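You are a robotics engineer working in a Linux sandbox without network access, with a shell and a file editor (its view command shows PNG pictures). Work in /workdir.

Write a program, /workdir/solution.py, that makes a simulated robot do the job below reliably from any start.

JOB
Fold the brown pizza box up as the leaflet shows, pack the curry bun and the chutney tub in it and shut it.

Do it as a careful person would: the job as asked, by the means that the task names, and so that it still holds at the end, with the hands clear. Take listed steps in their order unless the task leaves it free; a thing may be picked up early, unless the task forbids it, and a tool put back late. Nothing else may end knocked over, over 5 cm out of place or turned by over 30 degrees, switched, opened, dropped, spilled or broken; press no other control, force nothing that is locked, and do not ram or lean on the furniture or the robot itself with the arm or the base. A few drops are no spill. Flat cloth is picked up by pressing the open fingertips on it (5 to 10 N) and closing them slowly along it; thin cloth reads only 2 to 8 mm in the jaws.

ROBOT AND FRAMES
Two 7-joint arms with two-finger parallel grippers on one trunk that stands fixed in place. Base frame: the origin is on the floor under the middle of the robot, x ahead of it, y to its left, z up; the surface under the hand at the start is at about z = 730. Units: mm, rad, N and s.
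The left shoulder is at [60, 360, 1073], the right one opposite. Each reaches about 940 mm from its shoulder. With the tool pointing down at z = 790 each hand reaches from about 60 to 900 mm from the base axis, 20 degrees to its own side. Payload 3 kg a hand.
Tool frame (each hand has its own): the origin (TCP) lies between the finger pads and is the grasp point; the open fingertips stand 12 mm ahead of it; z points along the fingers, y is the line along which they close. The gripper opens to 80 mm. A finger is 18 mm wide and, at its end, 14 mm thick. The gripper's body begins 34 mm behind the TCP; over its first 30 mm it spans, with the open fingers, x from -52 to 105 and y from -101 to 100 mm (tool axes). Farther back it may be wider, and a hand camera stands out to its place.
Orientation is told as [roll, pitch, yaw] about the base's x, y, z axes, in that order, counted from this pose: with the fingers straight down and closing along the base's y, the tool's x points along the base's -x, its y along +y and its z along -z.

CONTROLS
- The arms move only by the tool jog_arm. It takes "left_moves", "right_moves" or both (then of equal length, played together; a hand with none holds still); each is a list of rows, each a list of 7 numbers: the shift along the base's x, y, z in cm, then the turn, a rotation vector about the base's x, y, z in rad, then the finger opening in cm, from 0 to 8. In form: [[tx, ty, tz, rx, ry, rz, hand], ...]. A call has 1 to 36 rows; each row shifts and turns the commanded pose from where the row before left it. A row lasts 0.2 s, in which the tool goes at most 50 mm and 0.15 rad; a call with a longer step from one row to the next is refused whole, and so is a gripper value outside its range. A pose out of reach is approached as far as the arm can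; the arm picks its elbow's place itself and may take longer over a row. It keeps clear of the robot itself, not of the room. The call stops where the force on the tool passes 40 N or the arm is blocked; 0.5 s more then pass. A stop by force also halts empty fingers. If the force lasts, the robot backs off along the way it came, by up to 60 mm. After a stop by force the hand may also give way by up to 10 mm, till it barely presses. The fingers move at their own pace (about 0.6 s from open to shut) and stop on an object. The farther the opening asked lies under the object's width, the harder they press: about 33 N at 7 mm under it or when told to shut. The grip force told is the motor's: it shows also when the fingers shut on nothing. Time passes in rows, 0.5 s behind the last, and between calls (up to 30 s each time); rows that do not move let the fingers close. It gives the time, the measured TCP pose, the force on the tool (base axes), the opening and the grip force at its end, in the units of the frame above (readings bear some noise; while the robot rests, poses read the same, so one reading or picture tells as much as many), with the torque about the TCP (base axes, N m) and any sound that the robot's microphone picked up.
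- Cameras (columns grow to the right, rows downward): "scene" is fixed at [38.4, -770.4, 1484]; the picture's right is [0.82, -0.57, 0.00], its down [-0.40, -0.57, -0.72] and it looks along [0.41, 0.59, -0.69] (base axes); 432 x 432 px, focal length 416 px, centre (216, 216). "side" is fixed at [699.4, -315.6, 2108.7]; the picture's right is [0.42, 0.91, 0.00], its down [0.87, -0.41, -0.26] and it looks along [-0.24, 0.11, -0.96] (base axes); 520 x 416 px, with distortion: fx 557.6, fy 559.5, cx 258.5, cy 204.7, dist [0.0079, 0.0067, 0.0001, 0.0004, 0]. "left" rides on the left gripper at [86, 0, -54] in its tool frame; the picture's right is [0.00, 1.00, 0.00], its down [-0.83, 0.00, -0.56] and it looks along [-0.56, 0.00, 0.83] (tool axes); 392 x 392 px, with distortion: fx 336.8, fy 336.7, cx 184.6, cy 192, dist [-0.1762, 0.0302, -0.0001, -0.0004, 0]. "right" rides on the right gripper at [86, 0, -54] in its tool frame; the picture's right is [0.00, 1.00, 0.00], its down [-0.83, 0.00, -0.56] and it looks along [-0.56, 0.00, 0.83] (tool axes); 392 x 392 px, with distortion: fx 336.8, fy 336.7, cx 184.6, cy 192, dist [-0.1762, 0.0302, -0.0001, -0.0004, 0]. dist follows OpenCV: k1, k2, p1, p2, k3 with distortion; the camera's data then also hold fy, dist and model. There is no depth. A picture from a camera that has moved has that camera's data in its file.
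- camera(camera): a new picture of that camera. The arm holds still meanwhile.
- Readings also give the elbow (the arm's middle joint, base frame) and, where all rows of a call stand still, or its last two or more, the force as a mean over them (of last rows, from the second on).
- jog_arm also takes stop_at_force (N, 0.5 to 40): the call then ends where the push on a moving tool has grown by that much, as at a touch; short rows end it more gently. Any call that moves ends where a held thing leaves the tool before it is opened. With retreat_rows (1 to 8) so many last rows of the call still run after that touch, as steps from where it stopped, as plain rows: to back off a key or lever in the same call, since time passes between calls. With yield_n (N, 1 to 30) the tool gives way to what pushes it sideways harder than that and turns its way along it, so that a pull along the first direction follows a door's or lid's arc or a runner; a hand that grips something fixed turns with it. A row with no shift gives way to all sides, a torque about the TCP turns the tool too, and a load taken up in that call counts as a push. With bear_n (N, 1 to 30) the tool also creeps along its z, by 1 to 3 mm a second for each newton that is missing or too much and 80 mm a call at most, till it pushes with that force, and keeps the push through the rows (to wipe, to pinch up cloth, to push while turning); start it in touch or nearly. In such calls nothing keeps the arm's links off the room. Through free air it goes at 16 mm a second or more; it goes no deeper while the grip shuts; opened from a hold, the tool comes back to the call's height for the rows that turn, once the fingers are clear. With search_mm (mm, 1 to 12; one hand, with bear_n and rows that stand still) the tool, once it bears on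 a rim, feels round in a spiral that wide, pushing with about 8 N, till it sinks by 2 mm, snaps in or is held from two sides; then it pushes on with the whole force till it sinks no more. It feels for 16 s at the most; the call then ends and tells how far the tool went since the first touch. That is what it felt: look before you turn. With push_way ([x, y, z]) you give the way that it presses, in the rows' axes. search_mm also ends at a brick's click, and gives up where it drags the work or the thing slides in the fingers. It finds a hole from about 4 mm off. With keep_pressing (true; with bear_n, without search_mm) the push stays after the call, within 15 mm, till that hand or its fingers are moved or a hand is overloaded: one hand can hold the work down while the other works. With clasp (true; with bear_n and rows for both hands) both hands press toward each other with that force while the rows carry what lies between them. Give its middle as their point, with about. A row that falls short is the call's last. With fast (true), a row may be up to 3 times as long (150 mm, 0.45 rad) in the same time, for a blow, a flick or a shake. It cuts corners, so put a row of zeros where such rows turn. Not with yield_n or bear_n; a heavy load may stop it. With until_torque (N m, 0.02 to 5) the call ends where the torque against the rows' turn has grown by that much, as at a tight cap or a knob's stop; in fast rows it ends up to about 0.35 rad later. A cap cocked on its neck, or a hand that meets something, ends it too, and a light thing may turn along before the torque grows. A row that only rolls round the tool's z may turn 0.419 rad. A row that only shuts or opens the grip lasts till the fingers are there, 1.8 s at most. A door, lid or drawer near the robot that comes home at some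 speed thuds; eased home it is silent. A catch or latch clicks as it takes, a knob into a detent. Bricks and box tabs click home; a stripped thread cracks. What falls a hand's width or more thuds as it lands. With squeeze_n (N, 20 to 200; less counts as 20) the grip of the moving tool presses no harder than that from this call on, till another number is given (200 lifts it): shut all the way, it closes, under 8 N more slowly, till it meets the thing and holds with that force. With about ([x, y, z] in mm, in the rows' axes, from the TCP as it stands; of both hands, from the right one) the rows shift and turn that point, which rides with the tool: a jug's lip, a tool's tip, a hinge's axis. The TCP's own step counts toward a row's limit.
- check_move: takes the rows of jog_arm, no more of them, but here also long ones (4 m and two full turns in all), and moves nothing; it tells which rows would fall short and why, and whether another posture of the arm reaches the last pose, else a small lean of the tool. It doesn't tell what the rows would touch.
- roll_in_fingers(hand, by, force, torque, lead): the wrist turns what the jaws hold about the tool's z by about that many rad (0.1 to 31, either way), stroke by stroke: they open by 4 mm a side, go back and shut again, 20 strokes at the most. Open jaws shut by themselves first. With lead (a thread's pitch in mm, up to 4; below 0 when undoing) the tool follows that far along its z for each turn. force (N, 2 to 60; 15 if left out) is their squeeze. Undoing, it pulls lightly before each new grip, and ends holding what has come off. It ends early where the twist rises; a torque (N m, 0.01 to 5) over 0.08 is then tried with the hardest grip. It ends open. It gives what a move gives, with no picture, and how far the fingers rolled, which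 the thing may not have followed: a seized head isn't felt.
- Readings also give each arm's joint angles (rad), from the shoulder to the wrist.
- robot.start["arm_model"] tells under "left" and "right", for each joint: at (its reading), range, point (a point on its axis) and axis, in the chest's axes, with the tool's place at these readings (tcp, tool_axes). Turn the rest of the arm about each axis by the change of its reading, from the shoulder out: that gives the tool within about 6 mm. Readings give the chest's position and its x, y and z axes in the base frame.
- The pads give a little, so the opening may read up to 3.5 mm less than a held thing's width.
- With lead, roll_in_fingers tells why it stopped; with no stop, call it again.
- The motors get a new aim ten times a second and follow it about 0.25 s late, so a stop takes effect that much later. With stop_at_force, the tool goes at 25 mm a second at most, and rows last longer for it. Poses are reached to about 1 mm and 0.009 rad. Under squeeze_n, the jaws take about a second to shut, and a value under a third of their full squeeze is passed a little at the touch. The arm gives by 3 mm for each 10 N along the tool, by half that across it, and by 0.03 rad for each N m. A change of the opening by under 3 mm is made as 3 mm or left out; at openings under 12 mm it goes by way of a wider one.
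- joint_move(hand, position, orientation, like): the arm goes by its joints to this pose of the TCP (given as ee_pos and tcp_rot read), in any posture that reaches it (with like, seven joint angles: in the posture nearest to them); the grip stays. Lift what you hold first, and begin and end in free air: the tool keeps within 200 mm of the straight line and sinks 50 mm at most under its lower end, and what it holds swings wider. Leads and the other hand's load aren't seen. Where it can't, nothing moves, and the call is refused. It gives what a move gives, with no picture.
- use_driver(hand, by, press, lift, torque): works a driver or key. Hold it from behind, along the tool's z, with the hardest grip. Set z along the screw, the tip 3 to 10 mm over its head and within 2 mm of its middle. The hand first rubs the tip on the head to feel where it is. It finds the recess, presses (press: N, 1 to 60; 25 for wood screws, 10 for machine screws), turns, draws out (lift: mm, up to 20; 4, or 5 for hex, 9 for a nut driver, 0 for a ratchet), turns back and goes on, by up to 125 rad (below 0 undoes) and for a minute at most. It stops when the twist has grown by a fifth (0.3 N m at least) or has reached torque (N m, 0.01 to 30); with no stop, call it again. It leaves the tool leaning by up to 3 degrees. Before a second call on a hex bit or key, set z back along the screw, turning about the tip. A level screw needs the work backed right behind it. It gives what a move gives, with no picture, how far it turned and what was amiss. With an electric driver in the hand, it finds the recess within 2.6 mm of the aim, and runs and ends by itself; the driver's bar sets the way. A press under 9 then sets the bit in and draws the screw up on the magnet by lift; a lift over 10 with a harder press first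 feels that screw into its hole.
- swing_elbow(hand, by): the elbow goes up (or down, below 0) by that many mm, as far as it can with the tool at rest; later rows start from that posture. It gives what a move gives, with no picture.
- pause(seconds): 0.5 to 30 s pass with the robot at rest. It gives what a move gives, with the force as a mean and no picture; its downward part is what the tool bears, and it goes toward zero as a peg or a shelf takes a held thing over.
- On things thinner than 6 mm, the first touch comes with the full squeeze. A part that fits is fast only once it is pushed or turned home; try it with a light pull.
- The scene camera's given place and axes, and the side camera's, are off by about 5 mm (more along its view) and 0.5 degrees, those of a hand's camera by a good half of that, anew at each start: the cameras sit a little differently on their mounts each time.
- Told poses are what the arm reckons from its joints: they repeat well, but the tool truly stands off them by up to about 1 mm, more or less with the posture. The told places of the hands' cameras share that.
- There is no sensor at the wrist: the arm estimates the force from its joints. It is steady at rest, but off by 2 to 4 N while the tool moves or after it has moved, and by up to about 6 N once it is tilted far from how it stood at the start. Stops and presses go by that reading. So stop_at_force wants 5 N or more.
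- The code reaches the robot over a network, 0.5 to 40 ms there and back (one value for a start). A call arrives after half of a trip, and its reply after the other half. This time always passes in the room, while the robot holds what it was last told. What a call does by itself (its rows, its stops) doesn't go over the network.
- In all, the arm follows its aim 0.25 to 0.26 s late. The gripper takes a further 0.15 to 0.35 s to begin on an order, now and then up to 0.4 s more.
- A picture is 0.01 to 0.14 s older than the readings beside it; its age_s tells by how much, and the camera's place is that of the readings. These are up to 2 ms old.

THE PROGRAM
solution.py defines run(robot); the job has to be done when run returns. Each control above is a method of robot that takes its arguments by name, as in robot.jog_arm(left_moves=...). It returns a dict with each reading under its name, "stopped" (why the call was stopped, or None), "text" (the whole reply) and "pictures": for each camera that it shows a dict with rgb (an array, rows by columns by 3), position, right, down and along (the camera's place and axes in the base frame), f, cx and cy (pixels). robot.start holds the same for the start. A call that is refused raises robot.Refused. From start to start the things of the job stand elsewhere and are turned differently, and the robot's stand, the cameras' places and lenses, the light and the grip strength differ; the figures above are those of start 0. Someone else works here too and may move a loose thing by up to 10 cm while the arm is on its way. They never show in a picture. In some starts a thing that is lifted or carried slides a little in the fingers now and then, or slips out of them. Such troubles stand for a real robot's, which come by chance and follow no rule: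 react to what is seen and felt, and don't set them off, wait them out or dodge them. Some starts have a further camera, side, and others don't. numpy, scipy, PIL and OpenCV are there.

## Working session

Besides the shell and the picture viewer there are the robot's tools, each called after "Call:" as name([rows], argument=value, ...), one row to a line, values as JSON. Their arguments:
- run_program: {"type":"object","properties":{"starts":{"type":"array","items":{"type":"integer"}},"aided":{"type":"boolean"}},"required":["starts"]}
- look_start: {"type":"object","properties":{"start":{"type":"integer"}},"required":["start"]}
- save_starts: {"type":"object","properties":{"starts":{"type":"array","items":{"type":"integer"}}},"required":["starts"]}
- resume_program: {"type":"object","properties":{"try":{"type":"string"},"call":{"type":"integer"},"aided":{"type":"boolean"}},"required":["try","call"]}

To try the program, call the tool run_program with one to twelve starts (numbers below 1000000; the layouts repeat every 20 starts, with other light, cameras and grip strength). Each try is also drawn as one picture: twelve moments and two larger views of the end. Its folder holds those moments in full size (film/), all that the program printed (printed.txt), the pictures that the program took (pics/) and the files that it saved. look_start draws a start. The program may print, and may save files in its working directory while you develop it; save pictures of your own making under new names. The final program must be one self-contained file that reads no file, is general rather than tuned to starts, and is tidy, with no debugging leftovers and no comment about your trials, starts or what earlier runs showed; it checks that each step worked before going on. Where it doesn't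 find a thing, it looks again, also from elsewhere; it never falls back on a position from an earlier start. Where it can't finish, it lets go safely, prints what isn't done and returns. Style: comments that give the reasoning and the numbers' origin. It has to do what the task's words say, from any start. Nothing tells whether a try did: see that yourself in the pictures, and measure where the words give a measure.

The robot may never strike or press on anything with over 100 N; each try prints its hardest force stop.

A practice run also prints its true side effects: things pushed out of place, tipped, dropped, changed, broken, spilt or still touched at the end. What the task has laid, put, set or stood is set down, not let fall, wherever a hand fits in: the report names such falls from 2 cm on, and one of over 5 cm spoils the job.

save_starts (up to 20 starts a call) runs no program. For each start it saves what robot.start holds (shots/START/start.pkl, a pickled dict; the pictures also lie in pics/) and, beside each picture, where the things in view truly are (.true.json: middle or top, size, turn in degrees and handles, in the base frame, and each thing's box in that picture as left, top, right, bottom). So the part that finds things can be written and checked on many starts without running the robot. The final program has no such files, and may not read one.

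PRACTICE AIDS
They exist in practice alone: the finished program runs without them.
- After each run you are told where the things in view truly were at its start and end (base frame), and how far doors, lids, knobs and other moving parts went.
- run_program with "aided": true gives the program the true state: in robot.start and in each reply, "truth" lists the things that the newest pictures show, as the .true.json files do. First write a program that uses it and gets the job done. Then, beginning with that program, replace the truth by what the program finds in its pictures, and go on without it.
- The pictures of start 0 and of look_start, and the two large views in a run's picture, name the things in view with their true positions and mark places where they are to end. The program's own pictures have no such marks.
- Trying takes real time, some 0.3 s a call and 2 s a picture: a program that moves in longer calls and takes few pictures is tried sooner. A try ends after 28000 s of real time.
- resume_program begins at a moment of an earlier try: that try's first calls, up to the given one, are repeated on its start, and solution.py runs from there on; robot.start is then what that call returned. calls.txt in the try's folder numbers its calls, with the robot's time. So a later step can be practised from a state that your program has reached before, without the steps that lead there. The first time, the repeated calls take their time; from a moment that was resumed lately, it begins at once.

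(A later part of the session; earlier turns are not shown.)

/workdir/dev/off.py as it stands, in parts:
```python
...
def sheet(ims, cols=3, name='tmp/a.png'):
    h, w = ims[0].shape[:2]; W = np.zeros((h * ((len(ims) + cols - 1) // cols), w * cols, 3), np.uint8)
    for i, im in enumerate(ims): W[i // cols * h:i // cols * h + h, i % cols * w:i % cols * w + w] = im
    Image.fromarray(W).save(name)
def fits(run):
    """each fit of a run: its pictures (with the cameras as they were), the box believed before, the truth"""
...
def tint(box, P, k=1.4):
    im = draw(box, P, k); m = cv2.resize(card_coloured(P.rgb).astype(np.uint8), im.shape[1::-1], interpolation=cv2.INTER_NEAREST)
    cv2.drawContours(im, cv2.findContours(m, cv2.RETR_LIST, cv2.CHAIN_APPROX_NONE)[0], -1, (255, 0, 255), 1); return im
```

View /workdir/runs/092_start58/film.png

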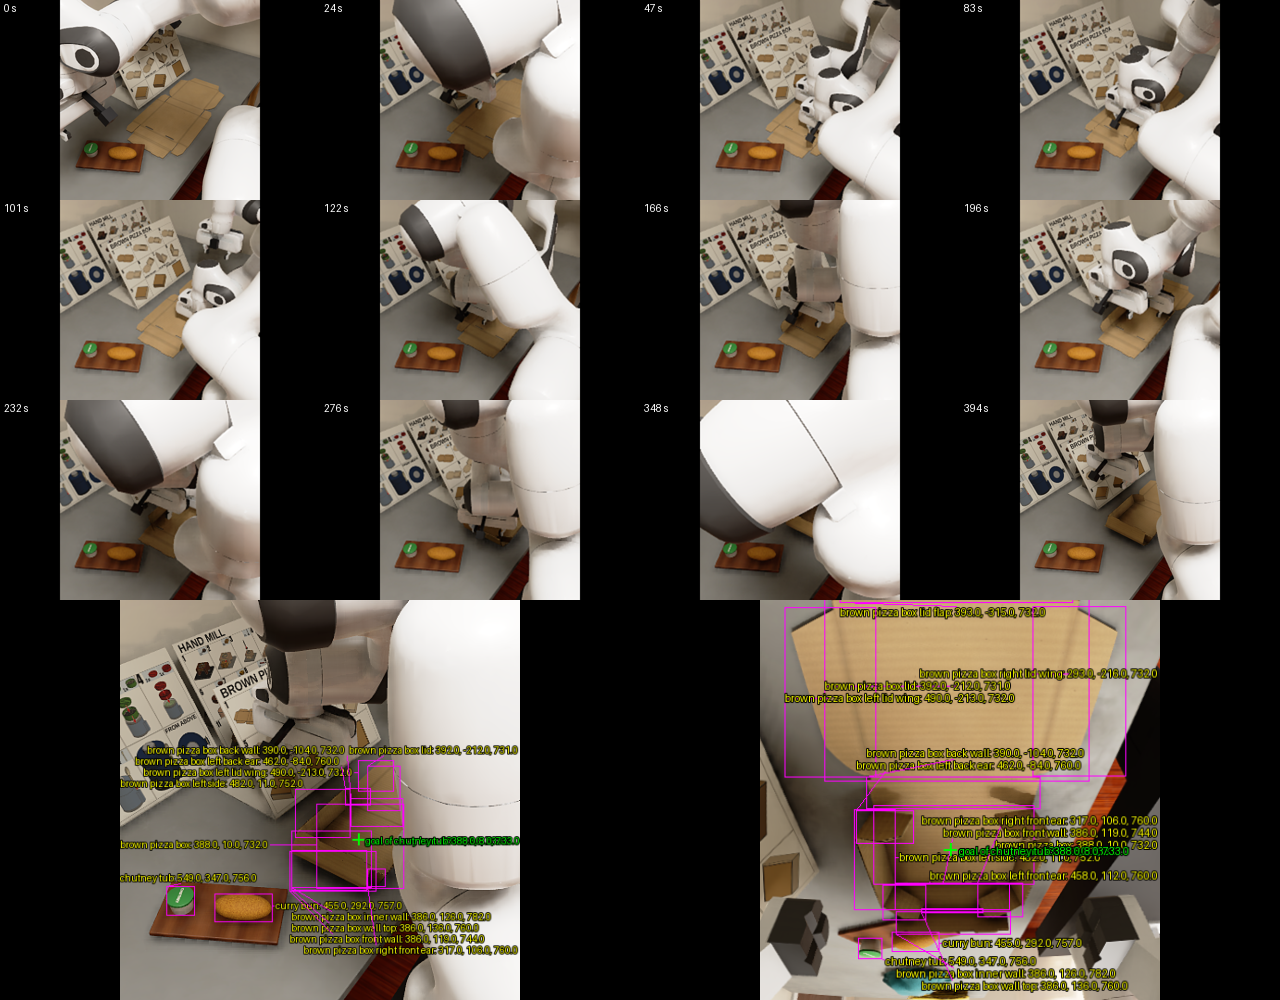

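```bash
cd /workdir; for d in $(ls -d runs/0[6-9]*); do s=${d##*start}; l=$(grep -m1 "spot" $d/log.txt 2>/dev/null | sed 's/edge.*bun/bun/' | cut -c1-130); [ -n "$l" ] && echo "$((s%20)) $(basename $d) $l"; done | sort -n -s -k1,1 | awk '{a[$1]=$0} END{for(i=0;i<20;i++) print a[i]}' | sed 's/array//g; s/  */ /g'; cat tmp/study4.py | head -50
```

```text
0 092_start40 spot [ 440. -202.5] [ 385. -127.5] bun': ([469.2, 177.5, 3.7, 112.1]), 'chutney tub': ([ 511.9, 76.8, 4.9, 
1 092_start21 spot [440. -29.3] [440. -9.3] bun': ([ 586.3, 298. , 23.6, -159.2]), 'chutney tub': ([492.1, 256.4, 9.5, 97
2 092_start22 spot [ 440. -121.7] [440. -76.7] bun': ([ 431.3, 183.4, 14.2, -149.6]), 'chutney tub': ([527.5, 238.1, 10.5, 2
3 092_start23 spot [ 385. -113.3] [405. -73.3] bun': ([407.8, 181.4, 27. , 49.5]), 'chutney tub': ([481. , 261.1, 13.9, -14.9
4 089_start24 spot [ 440. -207.6] [435. -92.6] bun': ([600.6, 101. , 2.2, 50.9]), 'chutney tub': ([ 671.7, 187.2, 5.5, 14
5 092_start25 spot [ 435. -191.6] [ 410. -111.6] bun': ([ 393.2, 98.9, 26.1, -122.8]), 'chutney tub': ([ 460.7, 179.3, 5
6 089_start26 spot [ 485. -183.3] [485. -73.3] bun': ([593.9, 189.5, 29.4, 92.1]), 'chutney tub': ([ 607.6, 74.3, 10.5, 22
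7 092_start27 spot [439. -72.7] [439. -72.7] bun': ([517.3, 243.6, 8. , 167. ]), 'chutney tub': ([ 620.6, 220.6, 17.3, -328
8 092_start28 spot [ 440. -175.6] [430. -95.6] bun': ([ 445.9, 113.5, 15.7, -169.3]), 'chutney tub': ([ 551.7, 136.3, 15.7
9 092_start29 spot [ 437. -142.1] [442. -77.1] bun': ([ 516.6, 174.8, 28.9, -164.2]), 'chutney tub': ([ 418.6, 136.1, 8.1
10 089_start30 spot [ 400. -236.5] [ 380. -131.5] bun': ([443.4, 74.8, 10.4, 147.6]), 'chutney tub': ([348.4, 127.9, 11.2, 152
11 092_start31 spot [ 400. -114.3] [415. -74.3] bun': ([ 505.8, 197.7, 30.8, -169. ]), 'chutney tub': ([405.4, 168.3, 11.7, 

13 089_start33 spot [439. -76.] [439. -41.] bun': ([ 629.3, 257. , 26.3, -162.1]), 'chutney tub': ([ 538.9, 215.5, 5.8, -
14 092_start34 spot [ 440. -225.2] [ 385. -125.2] bun': ([450. , 120. , 24.7, 132.6]), 'chutney tub': ([531.3, 45.2, 8.7, 158
15 089_start35 spot [ 390. -151.] [415. -76.] bun': ([ 326.7, 142.5, 20.8, -169.7]), 'chutney tub': ([ 434.2, 157.3, 9.9, 33

17 092_start37 spot [ 442. -201.4] [437. -96.4] bun': ([521.1, 105.1, 11.8, 53.9]), 'chutney tub': ([582.8, 195.4, 15.8, 421.7
18 092_start58 spot [390. 9.] [410. 34.] bun': ([ 455.6, 289.4, -0.4, -149.8]), 'chutney tub': ([ 547.9, 345.8, 8.1, 3025
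19 089_start39 spot [ 440. -196.] [390. -81.] bun': ([511.8, 111.8, 33.5, 156.8]), 'chutney tub': ([415.4, 139.7, 10.2, 34.4])} 

def _probe(self):
    H = self.hands
    nat, out = np.array([0.3, -0.2, -0.4, 2.3, -0.2, 0.9, -1.4]), np.array([1.68, -0.96, -1.52, 2.63, -1.2, 1.07, -0.47])
    H.POSTURE = {LEFT: H.POSTURE[LEFT], RIGHT: (nat + 0.85 * (out - nat)).tolist()}
    def sw():
        way = unit(H.pose(RIGHT)[0][:2] - H.SHOULDER[RIGHT]); e = np.array(H.reading['right_elbow'][:2]) - H.SHOULDER[RIGHT]
        return way[1] * e[0] - way[0] * e[1]
    for y, w in ((-350, 12), (-350, 45), (-350, 75), (-350, 170), (-290, 12), (-290, 75), (-420, 25)):
        self.go_home(); H.set_frame(0, 0, 0)
        H.fly(RIGHT, (430, y, w)); res = []
        for x in range(400, 290, -12):
            try: H.fly(RIGHT, (x, y, w))
            except Failed as e: res.append('F ' + str(e)[-70:]); break
            q = np.round(np.array(H.reading['right_joint angles']) * 57.3)
            res.append('%d:%.0f/%.0f' % (x, sw(), q[3]))
            if sw() < 60: break
            last = q
        log('@@', y, w, ' '.join(res), last, q)
        H.fly(RIGHT, (430, y, w))
    self.go_home(); log('@@ home', np.array(H.reading['right_joint angles']).round(2).tolist(), H.reading['right_elbow'], np.array(H.reading['left_joint angles']).round(2).tolist())
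Job.steps = lambda self: [('probe', lambda: _probe(self))]
```

```bash
cd /workdir; ./sm 089_start30 | cut -c1-260; awk '/== lock the inner/,/!! lock|== set/' runs/089_start30*/log.txt | grep -v " cam " | cut -c1-200 | head -16; ./sm 089_start35 | cut -c1-200 | head -12
```

```text
--- 089_start30
== find the blank t=0
== fold the near side up t=23
== move the blank to free room t=79
== fold the far side up t=101
== fold the back ears in t=154
== fold the front ears in t=189
== fold the front wall up t=220;[124] drag_up STOP row 1 (left hand): F 40 N ;!! fold the front wall up Failed('row 1 (left hand): F 40 N 
== lock the inner wall t=332;[221] press | head pan, tilt: [-0.307, 0.986] | heard: click, click
== set the back ears t=397
== bring the lid within reach t=449
== fold the near wing t=470
== fold the far wing t=523
== fold the flap t=579;[369] drag_up STOP row 6 (right hand): F 40 N ;!! fold the flap Failed('row 6 (right hand): F 40 N ;!! fold the flap Failed('its edge does not come off the table');!! fold the flap Failed('its edge does not come off the table');
== lock the inner wall t=332 elbows [array([ 244.,  312., 1338.]), array([ 216., -586., 1250.])]
[191] release R(-0.1 -64.2 8.6) F(1 -0 2) | head pan, tilt: [-0.307, 0.986]
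[192] rise R(-0.2 -64.5 75.4) F(2 -1 1) | head pan, tilt: [-0.307, 0.986]
[193] descend R(92.1 -64.3 14.2) F(-0 -0 2) | head pan, tilt: [-0.307, 0.986]
[194] pinch_side R(87.2 -66.0 8.8) F(-0 -1 2) Lbe=76 | head pan, tilt: [-0.307, 0.986]
[195] pinch_side R(86.9 -64.9 9.2) F(0 -0 2) g2.6/44.0N Ls=89 Lfe=84 Rfe=54 fw=34 box<403 -241 732 2/0> | head pan, tilt: [-0.307, 0.986]
[196] lock_inner_wall R(87.0 -64.9 8.8) F(-4 -2 22) g2.4/44.6N | head pan, tilt: [-0.307, 0.986]
[197] lock_inner_wall L(-0.3 214.7 44.8) F(1 1 0) R(87.2 -64.8 8.8) F(-3 1 22) g2.6/43.8N | head pan, tilt: [-0.307, 0.986]
[198] lock_inner_wall L(1.1 87.8 54.4) F(1 7 10) R(87.4 -65.1 8.8) F(-2 -1 21) g2.6/44.1N Rs=78 Lfe=90 Rfe=116 fw=91 wt=65 iw=12 | head pan, tilt: [-0.307, 0.986]
[199] lock_inner_wall L(1.1 86.9 54.0) F(0 5 9) R(86.9 -66.5 8.8) F(1 -3 0) g2.6/44.1N box<403 -243 731 2/0> | head pan, tilt: [-0.307, 0.986]
[200] unpinch R(86.9 -65.7 9.0) F(0 -0 0) | head pan, tilt: [-0.307, 0.986]
[201] rise R(86.6 -65.6 74.8) F(0 -1 -0) | head pan, tilt: [-0.307, 0.986]
[202] descend R(-91.9 -65.1 13.9) F(1 0 3) wt=67 | head pan, tilt: [-0.307, 0.986]
[203] pinch_side R(-86.7 -64.9 8.6) F(0 -1 -0) | head pan, tilt: [-0.307, 0.986]
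[204] pinch_side R(-86.6 -64.9 8.9) F(1 0 1) g2.6/44.1N Rs=89 Rfe=90 wt=71 iw=8 box<403 -245 732 1/0> | head pan, tilt: [-0.307, 0.986]
[205] lock_inner_wall L(0.2 78.0 11.9) F(0 -3 6) g29.2/0.9N wt=97 iw=58 | head pan, tilt: [-0.307, 0.986]
--- 089_start35
== find the blank t=0
== fold the near side up t=19
== move the blank to free room t=101
== fold the far side up t=121
== fold the back ears in t=201;[131] fold_ears SHORT row 5 (row 5: the arm would meet the robot's body; ;!! fold the back ears in Failed("right : row 5 (row 5: the arm would meet the robot's body; 
== fold the front ears in t=270
== fold the front wall up t=301
== lock the inner wall t=360;[240] press g9.3/17.8N | heard: click, click
== set the back ears t=425
== bring the lid within reach t=477
== fold the near wing t=498
```

```bash
cd /workdir; awk '/== shut the box/,/!! shut/' runs/092_start27*/log.txt | grep -v " cam " | cut -c1-230; echo; awk '/== shut the box/,/!! shut/' runs/092_start40*/log.txt | grep -v " cam " | cut -c1-230; echo;  awk '/== shut the box/,/real time/' runs/092_start21*/log.txt | grep -v " cam " | cut -c1-230
```

```text
== shut the box t=647 elbows [array([ 279.,  332., 1313.]), array([  54., -429., 1392.])]
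[342] shut L(0.5 126.1 71.1) F(-0 -0 0)
[343] shut L(-0.4 96.3 44.1) F(-1 1 2)
[344] shut R(0.8 -329.2 89.7) F(1 -1 0)
[345] shut R(-0.2 -69.7 76.5) F(0 -1 2) bw=91 lid=51
[346] shut R(0.2 -69.9 68.0) F(1 -2 2) lid=57
[347] shut R(-0.7 -55.8 52.5) F(-0 -1 3) lid=73
[348] shut L(-0.3 95.7 55.5) F(1 3 -1) fl=78
[349] shut L(0.1 83.9 55.8) F(2 3 -2) R(-0.2 -57.0 55.3) F(-1 -3 9) lid=70 fl=98
[350] shut R(0.2 -55.9 53.4) F(-6 -8 27)
[351] shut L(0.5 125.6 58.2) F(0 -1 -1) lid=80 fl=52 bun<417 -82 748 2/0>
[352] shut R(0.0 -53.3 35.9) F(-3 -1 9) lid=86 fl=39
[353] shut R(-0.0 -57.0 48.4) F(-0 1 2) lid=78 fl=52
[354] shut R(-0.9 -110.7 130.7) F(0 -1 1) Lbe=90 Rbe=91 bw=60 lid=55
[355] shut L(0.4 170.3 149.2) F(1 -1 -1)
[356] shut L(0.1 200.5 110.8) F(2 -1 -0) R(0.5 -200.3 111.0) F(-0 0 2) bw=52 lid=49
    fit 0.37 1.0s err(0.6 -1.7 -0.4) Rbe 111/91 bw 84/52 lid 52/49 fl 88/53
!! shut the box Failed('the lid does not stay down')

== shut the box t=797 elbows [array([ 264.,  298., 1320.]), array([  -7., -425., 1386.])]
[447] shut L(1.0 125.8 69.8) F(0 0 1)
[448] shut L(-1.1 96.2 45.0) F(-2 -0 -1)
[449] shut R(-1.6 -329.7 90.6) F(-3 1 1)
[450] shut R(1.8 -65.3 88.9) F(-2 1 2) bw=91 lid=46 box<391 -120 731 0/0>
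[451] shut R(1.4 -69.8 66.0) F(-2 0 2) lid=58
[452] shut R(2.3 -55.7 50.9) F(-1 1 2) lid=74
[453] shut L(-0.6 95.5 56.5) F(0 2 -0) fl=83
[454] shut L(-0.4 83.2 56.9) F(0 2 0) Rbe=96 bw=87 lid=80 fl=99
[455] shut R(1.7 -55.8 43.6) F(-1 -2 4) Lbe=90 Rbe=91 lid=85 fl=94
[456] shut L(-0.7 125.0 58.0) F(1 0 1) fl=90
[457] shut R(1.6 -53.7 32.6) F(-3 2 6) lid=92 fl=87
[458] shut R(1.7 -57.5 47.0) F(-3 2 0)
[459] shut R(1.0 -110.5 128.5) F(-2 2 2)
[460] shut L(-0.9 169.9 150.3) F(-1 -1 2)
[461] shut L(1.4 199.8 109.5) F(0 2 -1) R(10.1 -199.4 109.7) F(-0 1 2)
    fit 0.56 1.1s err(-1.4 0.8 0.2) Lbe 98/90 Rbe 100/90 lid 86/93
!! shut the box Failed('the lid does not stay down')

== shut the box t=752 elbows [array([ 264.,  361., 1328.]), array([  61., -421., 1394.])]
[409] shut L(-0.5 125.2 70.0) F(-1 -0 0)
[410] shut L(0.4 96.7 43.7) F(-1 -1 -1)
[411] shut R(0.2 -330.7 89.2) F(-1 -2 -0)
[412] shut R(0.2 -64.1 89.5) F(-2 -4 1) bw=91 lid=46 box<443 -31 731 2/0> bun<417 -38 748 -178/0> tub<484 -33 747 -67/0>
[413] shut R(0.1 -69.2 66.9) F(-1 -1 0) lid=58
[414] shut R(-0.2 -55.2 51.5) F(2 -1 2) lid=74
[415] shut L(0.6 95.5 55.8) F(-1 -0 -0) fl=84
[416] shut L(-0.4 84.1 55.9) F(-1 1 -2) fl=106
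[417] shut R(-0.0 -55.0 44.3) F(2 -5 1) Lbe=93 Rbe=93 bw=87 lid=84 fl=103
[418] shut L(0.6 125.5 57.6) F(-1 -1 -2) fl=90
[419] shut R(0.3 -52.9 33.0) F(0 -4 5) Lbe=90 Rbe=90 lid=92 fl=87
[420] shut R(-0.1 -57.0 46.7) F(-0 -1 -1)
[421] shut R(-0.5 -109.1 129.1) F(1 -2 -2)
[422] shut L(0.7 170.3 149.2) F(0 -1 -1)
[423] shut L(-0.3 200.1 110.0) F(-0 -1 1) R(0.1 -200.9 111.0) F(-1 -2 1)
    fit 0.58 1.1s err(-2.4 2.5 0.4) Ls 82/88 Rbe 102/90 lid 88/92 Lw 82/90
real time 1495 s
```

```bash
cd /workdir; cat tmp/v1.py; sed -n 1,80p dev/off.py; for d in runs/092*; do tail -3 $d/log.txt | grep fit | sed "s/^/$(basename $d)/"; done; awk '/!! shut the box/{n++} n==1' runs/092_start27*/log.txt | grep -v " cam " | cut -c1-200
```

```text
exec(open('dev/off.py').read())
F = fits('089_start39')
F = [f for f in F if f['n'] in (86, 87)]
ims = []
for f in F:
    print(f['n'], f['changed'], {k: round(v) for k, v in f['box'].values.items() if v})
    for P in f['P']: ims += [tint(f['true'], P, 1.5), tint(f['box'], P, 1.5)]
sheet(ims, 2)
"""offline helpers: load the pictures of a run as Picture objects"""
import sys, pickle, glob, os
os.chdir('/workdir')
for f in ('a_head','b_box','c_sight','c_things'): exec(open(f'src/{f}.py').read())
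from PIL import Image
np.set_printoptions(precision=2, suppress=True, linewidth=200)
TN = {'left side':('side',1),'right side':('side',-1),'left front ear':('ear',1,1),'right front ear':('ear',-1,1),'left back ear':('ear',1,-1),'right back ear':('ear',-1,-1),'front wall':'front wall','wall top':'wall top','inner wall':'inner wall','back wall':'back wall','lid':'lid','left lid wing':('wing',1),'right lid wing':('wing',-1),'lid flap':'flap'}
def rundir(run): return f'runs/{run}' if os.path.isdir(f'runs/{run}') else sorted(glob.glob(f'runs/{run}*'))[0]
def load(run):
    S = pickle.load(open(rundir(run) + '/shots.pkl', 'rb')); cams = {LEFT: Camera(), RIGHT: Camera()}; T = {}
    for d in S:
        if d['cam'] not in cams: continue
        d['pic']['rgb'] = cv2.imdecode(np.frombuffer(d['pic']['rgb'], np.uint8), 1); r = d['reading']
        hands = [(vec(*r[h + '_ee_pos']), Rotation.from_euler('xyz', r[h + '_tcp_rot']).as_matrix() @ DOWN, hand_blocks(r[h + '_opening'], h == d['cam'])) for h in cams]
        d['P'] = Picture(cams[d['cam']], d['pic'], hands)
        T = {**T, **{t['name']: t for t in d['truth'] or []}}; d['T'] = T
        if 'brown pizza box' in T:
            b = T['brown pizza box']
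            d['box'] = Box({'x': b['centre'][0], 'y': b['centre'][1], 'yaw': (b['yaw'] + 360) % 360 - 180., **{v: T['brown pizza box ' + k]['now'] for k, v in TN.items() if 'brown pizza box ' + k in T}})
    return [d for d in S if 'P' in d], cams
def draw(box, P, k=2, reach=3):
    im = cv2.resize(np.clip(P.rgb, 0, 255).astype(np.uint8), None, fx=k, fy=k, interpolation=cv2.INTER_CUBIC)
    o = Outline(box, P, reach); q = P.project(o.points(box)); m = np.zeros(len(q)); m[o.found] = o.misses(box)
    for p, f, e in zip(q, o.found, m): cv2.circle(im, tuple(int(v) for v in (p + .5) * k), 1, (0, 160, 0) if f and abs(e) < 1 else (0, 0, 255) if f else (255, 0, 0), -1)
    return im
def sheet(ims, cols=3, name='tmp/a.png'):
    h, w = ims[0].shape[:2]; W = np.zeros((h * ((len(ims) + cols - 1) // cols), w * cols, 3), np.uint8)
    for i, im in enumerate(ims): W[i // cols * h:i // cols * h + h, i % cols * w:i % cols * w + w] = im
    Image.fromarray(W).save(name)
def fits(run):
    """each fit of a run: its pictures (with the cameras as they were), the box believed before, the truth"""
    S, cams = load(run); F = pickle.load(open(rundir(run) + '/fits.pkl', 'rb'))
    for f in F:
        G = [d for d in S if d['n'] <= f['n']][-f['count']:]; f['G'] = G; f['P'] = []
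        for d in G:
            c = Camera(); c.gains, c.offset = f['cams'][d['cam']]; f['P'].append(Picture(c, d['pic'], d['P'].hands))
        f['true'] = G[-1].get('box'); f['box'] = Box(f['box']); f['run'] = run
    return F
def tint(box, P, k=1.4):
    im = draw(box, P, k); m = cv2.resize(card_coloured(P.rgb).astype(np.uint8), im.shape[1::-1], interpolation=cv2.INTER_NEAREST)
    cv2.drawContours(im, cv2.findContours(m, cv2.RETR_LIST, cv2.CHAIN_APPROX_NONE)[0], -1, (255, 0, 255), 1); return im
092_start21    fit 0.58 1.1s err(-2.4 2.5 0.4) Ls 82/88 Rbe 102/90 lid 88/92 Lw 82/90
092_start22    fit 0.49 1.1s err(1.3 1.3 0.5) lid 87/91
092_start28    fit 0.49 1.0s err(0.1 1.5 0.4) Lbe 96/90 Rbe 115/89 lid 88/92
092_start29    fit 0.52 1.1s err(1.1 0.8 -0.1) Rbe 117/96 lid 88/91
092_start34    fit 0.43 1.3s err(0.9 3.5 -0.4) Lbe 101/92 Rbe 109/92 lid 88/92
092_start37    fit 0.57 1.0s err(1.7 2.1 0.2) Lbe 106/90 Rbe 105/90 lid 88/92
092_start40    fit 0.61 1.1s err(-1.0 -0.2 0.4) Lbe 98/90 Rbe 100/90 lid 89/93
!! shut the box Failed('the lid does not stay down')
[359] lift L(-1.5 197.5 110.5) F(2 -1 -0) R(-0.0 -203.3 111.0) F(-0 0 1)
[360] lift L(-1.5 236.9 120.1) F(0 -1 -0) R(0.2 -242.8 119.6) F(-1 1 0)
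[361] go_home L(433.1 157.6 200.1) F(0 1 -3) R(448.1 -321.9 199.8) F(-0 1 -1)
[362] go_home L(469.7 59.1 199.8) F(-0 2 -0) R(479.6 -369.1 200.3) F(0 1 0)
[363] take_posture L(470.5 60.1 199.9) F(1 -0 -2)
[364] take_posture L(469.9 60.0 200.0) F(1 -1 -0)
[365] take_posture L(470.2 60.0 200.5) F(0 -1 -1)
[366] take_posture R(480.8 -369.3 200.1) F(-1 0 -0)
[367] take_posture R(480.3 -369.4 199.6) F(-0 -1 0)
[368] limit_swing R(480.7 -369.5 200.0) F(-1 -0 0)
[369] find_again L(-0.1 149.5 239.1) F(0 0 -2) R(0.1 -230.3 240.4) F(0 0 0)
    fit 0.96 0.5s err(0.3 -3.9 -0.4) Rbe 111/91 fl 88/53
[372] shut L(-0.6 125.8 70.9) F(2 -0 1)
[373] shut L(0.1 96.1 45.3) F(-0 1 2)
[374] shut R(-0.9 -181.6 165.9) F(-0 -1 0) bun<417 -84 748 2/0>
[375] shut R(1.8 -65.7 119.7) F(1 -2 3) Lbe=97 Rbe=95 bw=65 lid=63 Rw=99 box<440 -77 731 1/0> bun<417 -81 748 2/0> STOP stopped in row 16 (right hand): the force on the tool passed its limit at 47 N (
```

```bash
cd /workdir; cat > tmp/v1.py <<'E'
exec(open('dev/off.py').read())
ims = []
for run in ('092_start40', '092_start34'):
    f = fits(run)[-1]
    for P in f['P']: ims += [tint(f['true'], P, 1.2)]
f = [f for f in fits('092_start27') if f['n'] == 358][0]
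for P in f['P']: ims += [tint(f['true'], P, 1.2)]
sheet(ims, 2)
E
python3 tmp/v1.py
```

```text
(no output)
```

View /workdir/tmp/a.png

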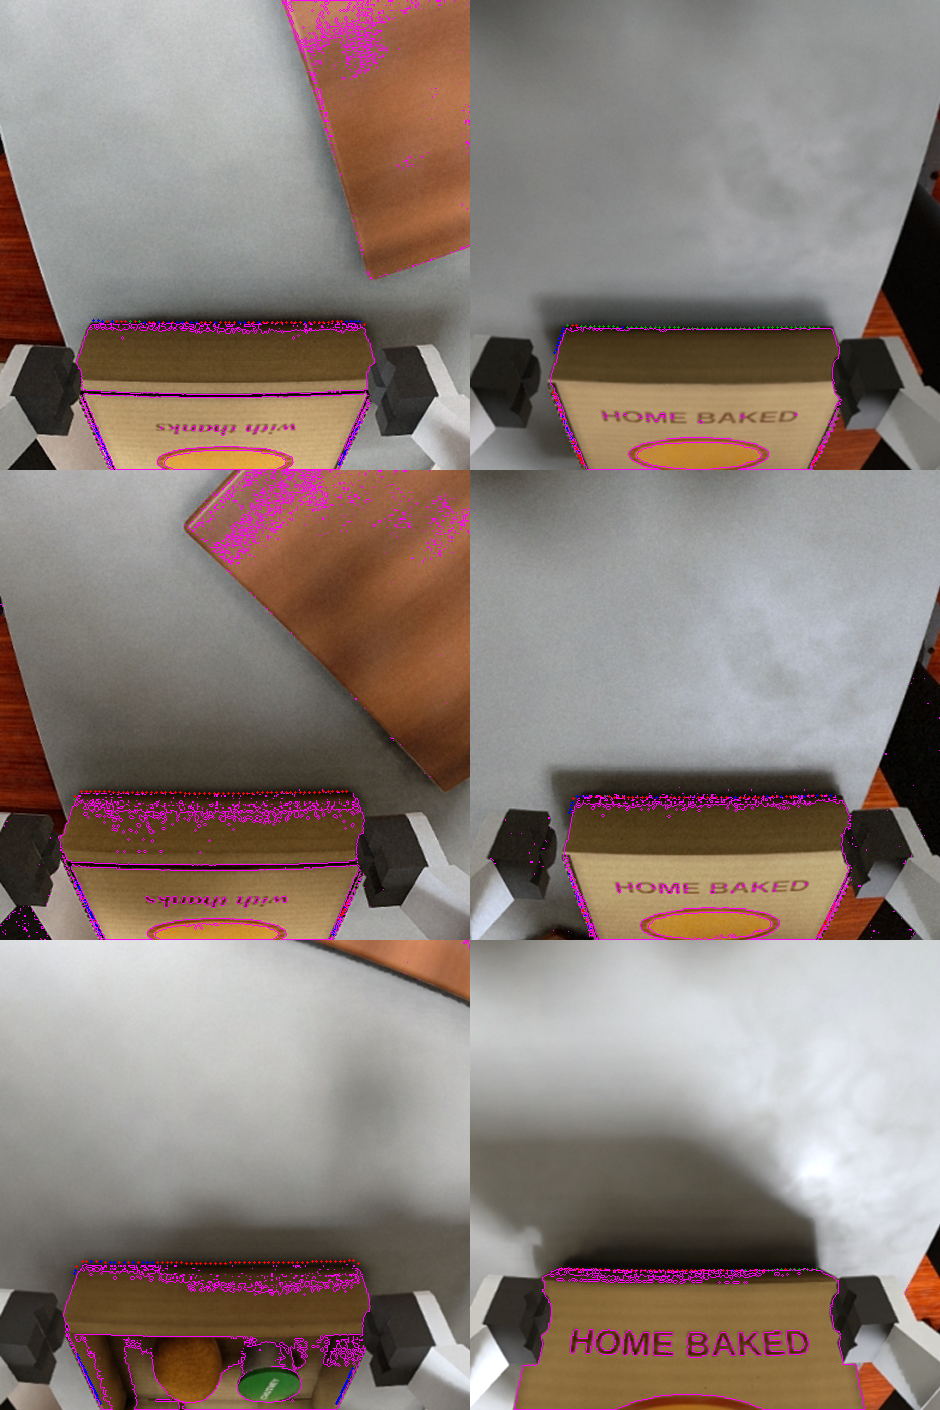

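```bash
cd /workdir; for s in 25 21 22 27 28; do echo "--- $s"; awk '/== lock the inner/,/!! lock|== set/' runs/092_start$s*/log.txt | grep -v " cam " | sed -n '15,$p' | cut -c1-200 | head -16; done
```

```text
--- 25
[195] pinch_side R(-85.9 -64.9 9.5) F(-0 2 -1) g2.6/44.2N Rs=90 Rfe=90 wt=71 iw=9
[196] tuck_inner_wall L(1.0 78.2 8.1) F(1 -3 4) g31.4/0.9N wt=97 iw=56
[197] unpinch R(-86.1 -65.2 9.4) F(-0 1 -2) fw=88 box<435 -188 731 1/0>
[198] rise R(-86.3 -65.1 75.2) F(-2 0 -3)
[199] seat_tabs L(0.7 84.9 7.8) F(2 1 3) g8.9/44.0N wt=71 iw=109 box<435 -192 732 1/0>
[200] seat_tabs L(0.7 84.9 7.8) F(-0 2 1) g9.1/22.8N
[201] press L(0.8 84.6 7.6) F(-4 7 21) g9.1/22.7N
[202] press L(1.5 84.0 6.3) F(-5 7 24) g9.2/21.0N wt=80 iw=101 | heard: click, click
[203] press L(1.7 84.1 4.6) F(-2 5 25) g9.4/21.4N
[204] press L(1.8 84.1 3.2) F(1 1 4) g9.2/21.7N STOP stopped in row 1 (left hand): the force on the tool passed its limit at 40 N (the readings are from after the 
!! lock the inner wall Failed('stopped in row 1 (left hand): the force on the tool passed its limit at 40 N (the readings are from after the stop); the commanded pose is now the measured one')
--- 21
[229] pinch_side R(-85.7 -64.6 9.9) F(-1 -1 -2) g2.4/42.7N Rs=90 Rfe=90 wt=70
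[230] tuck_inner_wall L(0.0 77.6 9.6) F(-1 -5 4) g31.6/1.6N wt=98 iw=57
[231] unpinch R(-85.6 -64.6 10.0) F(-0 -2 -2) fw=88 box<441 -29 731 1/0>
[232] rise R(-85.4 -65.4 76.4) F(-0 -2 0)
[233] seat_tabs L(0.1 85.0 6.8) F(2 -2 -1) g8.8/43.1N wt=72 iw=109 box<440 -34 732 1/0>
[234] seat_tabs L(0.1 85.0 6.7) F(2 -2 -1) g9.2/22.4N
[235] press L(0.4 84.6 5.7) F(-4 3 20) g9.2/22.3N
[236] press L(0.6 84.8 5.2) F(-6 5 26) g9.2/21.8N wt=78 iw=103
[237] press L(0.7 84.6 3.5) F(-3 1 25) g9.2/20.9N wt=80 iw=101 | heard: click, click
[238] press L(0.8 84.6 3.1) F(-4 3 28) g9.2/21.0N
[239] seat_tabs L(0.9 84.4 3.3) F(1 -2 -0) g9.2/21.0N
[240] seat_tabs L(0.8 84.4 3.3) F(1 -2 -1)
[241] wait
[242] wait
[243] wait
[244] seat_tabs L(0.1 85.3 64.9) F(0 -2 0)
--- 22
[197] pinch_side R(-86.5 -64.6 10.0) F(1 2 1) g2.7/33.5N Rs=90 Rfe=90 wt=67
[198] tuck_inner_wall L(0.7 77.3 9.8) F(0 -2 4) g30.4/1.1N wt=97 iw=56
[199] unpinch R(-86.1 -65.0 9.9) F(2 1 1) iw=53 box<441 -115 732 1/0>
[200] rise R(-86.7 -65.5 75.7) F(0 1 0)
[201] seat_tabs L(0.6 84.6 8.7) F(-1 0 0) g9.1/33.1N wt=71 iw=109 box<442 -120 732 1/0>
[202] seat_tabs L(0.6 84.7 8.7) F(-1 -0 -0) g9.1/20.0N
[203] press L(0.8 84.3 8.2) F(-7 6 23) g9.1/20.6N wt=75 iw=105
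[204] press L(1.6 83.4 5.2) F(-3 5 24) g9.1/20.9N wt=81 iw=100 | heard: click, click
[205] press L(1.7 83.4 5.1) F(-3 5 25) g9.1/20.2N
[206] press L(2.0 83.1 4.2) F(-2 5 27) g9.1/20.7N
[207] seat_tabs L(3.4 82.2 5.1) F(1 0 0) g9.1/20.1N box<444 -122 732 1/0>
[208] seat_tabs L(3.4 82.2 5.1) F(1 1 0)
[209] wait
[210] wait
[211] wait
[212] seat_tabs L(0.7 84.5 66.4) F(0 0 -0)
--- 27
[157] pinch_side R(-86.2 -64.6 9.4) F(-0 -1 0) g2.5/41.4N Rs=90 Rfe=90 wt=70
[158] tuck_inner_wall L(0.7 78.8 9.2) F(1 -4 4) wt=98 iw=53 box<440 -75 731 2/0>
[159] unpinch R(-85.6 -65.3 9.3) F(-1 -1 0) box<439 -71 732 1/0>
[160] rise R(-86.4 -65.1 74.9) F(1 -0 0)
[161] seat_tabs L(0.8 85.0 7.9) F(0 -2 1) g8.8/41.8N wt=71 iw=109 box<439 -77 732 1/0>
[162] seat_tabs L(0.8 85.1 7.9) F(1 -1 2) g9.2/22.2N
[163] press L(0.9 84.9 7.5) F(-5 5 23) g9.2/22.2N wt=74 iw=106
[164] press L(0.9 84.7 6.4) F(-6 7 27) g9.4/22.8N wt=80 iw=101 | heard: click, click
[165] press L(1.1 84.7 5.9) F(-6 7 28) g9.4/22.7N
[166] press L(1.3 84.7 5.7) F(-5 4 27) g9.2/22.3N
[167] seat_tabs L(2.4 84.7 5.8) F(-2 1 7) g9.2/22.2N
[168] seat_tabs L(2.4 84.8 4.7) F(1 -0 0)
[169] wait
[170] wait
[171] wait
[172] seat_tabs L(0.9 85.6 64.5) F(0 -0 -2)
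--- 28
[221] pinch_side R(-87.0 -64.4 8.9) F(1 -1 1) g2.8/25.4N Rs=90 Rfe=90 wt=67 iw=10
[222] tuck_inner_wall L(-0.6 78.3 10.6) F(1 -2 7) g30.5/1.3N wt=98 iw=57
[223] unpinch R(-86.6 -64.9 8.9) F(2 -1 2) iw=52 box<441 -167 731 2/0>
[224] rise R(-86.8 -65.3 74.9) F(3 -2 1)
[225] seat_tabs L(-0.3 85.4 7.5) F(1 0 1) g9.1/25.2N wt=72 iw=108 box<441 -172 732 1/0>
[226] seat_tabs L(-0.2 85.4 7.5) F(1 -0 1) g9.1/25.1N
[227] press L(0.5 84.0 7.1) F(-2 2 18) g9.1/25.5N
[228] press L(0.6 84.0 6.9) F(-4 6 28) g9.1/25.3N
[229] press L(0.6 83.9 6.7) F(-4 6 28) g9.2/25.4N wt=75 iw=106
[230] press L(0.5 83.9 6.4) F(-4 7 30) g9.2/25.1N wt=77 iw=103
[231] seat_tabs L(0.7 83.6 6.5) F(2 -0 2) g9.2/25.0N
[232] seat_tabs L(0.7 83.6 6.5) F(1 -0 2) iw=101
[233] wait
[234] wait
[235] wait
[236] seat_tabs L(-0.3 85.2 64.7) F(0 -0 1)
```

```bash
cd /workdir; grep -n "board<\|bun<" runs/092_start25*/log.txt | cut -c1-220 | head -20; for s in 31 58; do echo "--- $s"; awk '/!! lock/{n++} n==1' runs/092_start$s*/log.txt | grep -v " cam \|take_posture" | cut -c1-200 | head -36; done
```

```text
2:[1] survey L(430.6 299.2 319.4) F(1 -1 -1) R(429.6 -89.9 320.6) F(0 0 -1) box<444 -151 732 -18/0> bun<394 92 757 144/0> tub<459 181 757 144/0> board<418 125 736 144/0>
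34:[29] drag_up L(-88.6 53.1 2.1) F(-14 3 7) R(0.3 -52.3 2.9) F(0 -5 28) bun<396 92 757 144/0>
36:[31] drag_up L(-86.4 53.7 2.0) F(-20 5 10) R(2.4 -52.4 2.9) F(4 -4 27) bun<398 91 757 145/0> tub<461 182 757 145/0>
37:[32] drag_up L(-68.2 53.3 29.7) F(0 0 -1) R(3.5 -52.4 2.8) F(6 -4 27) Rs=5 box<449 -153 731 -19/0> bun<403 91 759 147/1> tub<462 182 757 147/1>
48:[42] drag_up L(-75.2 53.4 30.7) F(-13 3 4) R(0.2 -51.8 2.8) F(7 -2 26) Rs=49 Rfe=-5 bun<411 92 771 149/6> tub<466 185 759 149/6>
49:[43] drag_up L(-98.8 53.0 37.2) F(2 -1 -0) R(-0.1 -51.7 2.8) F(6 -2 27) Rs=14 Rfe=-1 bun<408 91 762 149/2> tub<464 184 758 149/2>
55:[48] bend L(-32.8 52.6 31.8) F(-16 4 7) R(-1.0 -52.5 2.8) F(6 -2 26) Rs=119 Rfe=-9 bun<417 92 759 152/1> tub<467 188 757 152/1>
56:[49] wait L(-32.0 52.9 32.1) F(-14 4 6) R(-0.5 -52.4 2.8) F(7 -1 26) Rfe=-5 bun<419 92 759 153/1>
62:[53] release R(-4.5 -53.1 7.0) F(-1 0 -1) bun<417 92 759 152/1>
63:[54] rise R(-3.8 -53.4 75.7) F(0 -0 -1) board<435 126 738 152/1>
69:[60] move_box L(348.8 -186.7 9.3) F(0 2 1) g2.6/44.0N box<435 -187 731 0/0> bun<376 93 757 135/0> tub<451 171 756 136/0>
105:[90] look_from L(-0.2 111.7 89.4) F(1 0 1) R(-0.7 -300.3 170.6) F(0 1 -2) board<403 120 736 136/0>
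--- 31
!! lock the inner wall Failed("right hand out of reach, approached as far as the arm can: row 6 (row 6: the arm would meet the robot's body; short by 10.0 mm and 0.0 rad)")
[223] open_up L(0.3 86.3 56.1) F(-1 2 2) Rfe=119 iw=8
[224] open_up L(0.3 85.9 57.7) F(-1 1 3) Rfe=114 wt=61 box<400 -142 731 2/0>
[225] lift L(0.2 86.6 58.9) F(-0 -0 2) R(-81.2 -64.4 75.2) F(-0 -1 0)
[226] lift L(0.4 86.8 59.5) F(-1 0 1) R(-81.3 -64.3 75.2) F(-0 -1 0) Rfe=111 wt=59 STOP stopped in row 1 (right hand): the arm was blocked (arm near the robot's body); the commanded pose is now the 
[227] lift L(-0.6 126.9 118.4) F(-2 0 -1) R(-66.6 -97.1 120.0) F(0 -0 2) Ls=68 Rs=68 Lfe=69 Rfe=71 fw=48 wt=36 iw=1 box<400 -172 731 2/0>
[228] go_home L(396.2 12.9 200.8) F(0 1 -1) R(342.7 -208.9 199.9) F(-0 -1 1)
[229] go_home L(470.3 59.3 200.0) F(-2 0 -1) R(480.2 -370.6 200.1) F(1 -1 0)
[233] find_again L(-0.0 150.5 240.3) F(-1 0 -2) R(0.1 -230.3 239.7) F(0 1 -0)
    fit 0.86 0.5s err(-0.1 -1.7 0.1) Lfe 57/69 Rfe 58/71 Rbe 54/74 wt 0/36
[236] descend R(91.9 -65.2 14.4) F(2 -1 1)
[237] pinch_side R(86.4 -64.8 9.3) F(2 -0 -1)
[238] pinch_side R(86.3 -64.8 9.3) F(2 -0 -1) g2.7/22.1N Ls=90 Lfe=86 fw=42
[239] tuck_inner_wall R(86.6 -64.8 9.1) F(-1 -3 19) g2.7/21.9N
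[240] tuck_inner_wall L(0.2 215.2 44.6) F(-1 -1 -2) R(86.8 -64.6 9.1) F(-1 -2 19) g2.7/22.0N
[241] tuck_inner_wall L(0.1 86.5 54.6) F(-2 4 6) R(86.9 -64.5 9.0) F(0 -2 18) g2.7/21.6N Rs=75 Lfe=90 Rfe=122 fw=91 wt=66 iw=9
[242] tuck_inner_wall R(86.6 -64.8 9.1) F(2 -1 -1) g2.7/22.2N
[243] unpinch R(86.4 -64.7 9.2) F(2 -1 -1)
[244] rise R(85.5 -65.0 75.3) F(0 -1 -0)
[245] descend R(-60.6 -54.8 74.3) F(2 1 1) wt=69 SHORT row 6 (row 6: the arm would meet the robot's body; short by 5.0 mm and 0.0 rad)
--- 58
!! lock the inner wall Failed('right hand out of reach, approached as far as the arm can: row 4 (row 4: the arm would meet the other arm; short by 8.0 mm and 0.0 rad)')
[186] open_up L(0.5 80.4 8.5) F(0 1 1) Ls=83 Rs=83 Lfe=86 Rfe=86 fw=72 wt=65 iw=35 box<389 18 731 1/0>
[187] lift L(-0.4 79.9 58.5) F(2 1 -0) R(-86.4 -65.1 67.7) F(-1 2 -0) Ls=70 Rs=70 Lfe=71 Rfe=71 fw=49 wt=55 iw=28 box<389 14 732 1/0>
[188] lift L(-0.0 120.2 120.7) F(1 0 -2) R(-86.5 -101.2 115.0) F(-1 1 -0) SHORT row 4 (row 4: the arm would meet the robot's body; short by 6.0 mm and 0.0 rad)
[189] lift L(-0.0 132.7 121.0) F(1 0 1) R(-86.0 -101.5 115.0) F(-1 1 -0) SHORT row 1 (row 1: the arm would meet the robot's body; short by 13.0 mm and 0.0 rad)
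[190] go_home L(386.9 142.7 147.3) F(1 1 0) R(304.5 -92.5 116.2) F(-2 0 1) SHORT row 1 (row 1: the arm would meet the robot's body; short by 27.0 mm and 0.0 rad)
[195] find_again L(-0.5 150.2 239.8) F(-0 1 0) R(-1.2 -229.8 239.1) F(-0 -1 -0)
    fit 0.79 0.5s err(-1.4 2.2 0.3) Lfe 49/71 Rfe 55/71 Lbe 96/74 fw 58/49 wt 0/55 iw 0/28
[198] descend R(93.0 -65.1 14.0) F(-1 1 0)
[199] pinch_side R(86.4 -65.2 9.3) F(-2 1 0)
[200] pinch_side R(86.0 -64.9 9.4) F(-2 -0 1) g2.5/36.4N Ls=90 Lfe=86 fw=43 box<387 14 732 1/0>
[201] tuck_inner_wall R(86.3 -64.8 9.3) F(-4 -2 18) g2.5/37.0N
[202] tuck_inner_wall L(-0.4 214.6 45.1) F(1 1 -1) R(86.5 -64.6 9.3) F(-4 -2 19) g2.5/36.9N
[203] tuck_inner_wall L(0.5 87.8 51.6) F(-1 -1 1) R(86.6 -64.4 9.3) F(-3 -2 18) g2.5/36.4N Rfe=75 wt=68 iw=32
[204] tuck_inner_wall R(85.9 -65.2 9.2) F(-1 0 1) g2.5/36.9N
[205] unpinch R(85.9 -65.2 9.1) F(-1 -0 1) Ls=74 Lfe=70
[206] rise R(85.9 -65.6 75.1) F(-2 1 -0) wt=66
[207] descend R(-91.6 -63.8 13.6) F(-1 0 0)
[208] pinch_side R(-87.0 -64.8 9.5) F(-2 1 -0)
[209] pinch_side R(-86.8 -65.1 9.4) F(-2 0 0) g2.5/37.1N Rs=90 Rfe=87 wt=64 box<388 11 732 1/0>
[210] tuck_inner_wall L(2.1 86.0 37.1) F(-2 3 8) g30.1/1.4N Ls=89 Lfe=85 fw=27 wt=93 box<388 9 732 1/0> STOP stopped in row 12 (left hand): the force on the tool passed its limit at 47 N (the readings
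```

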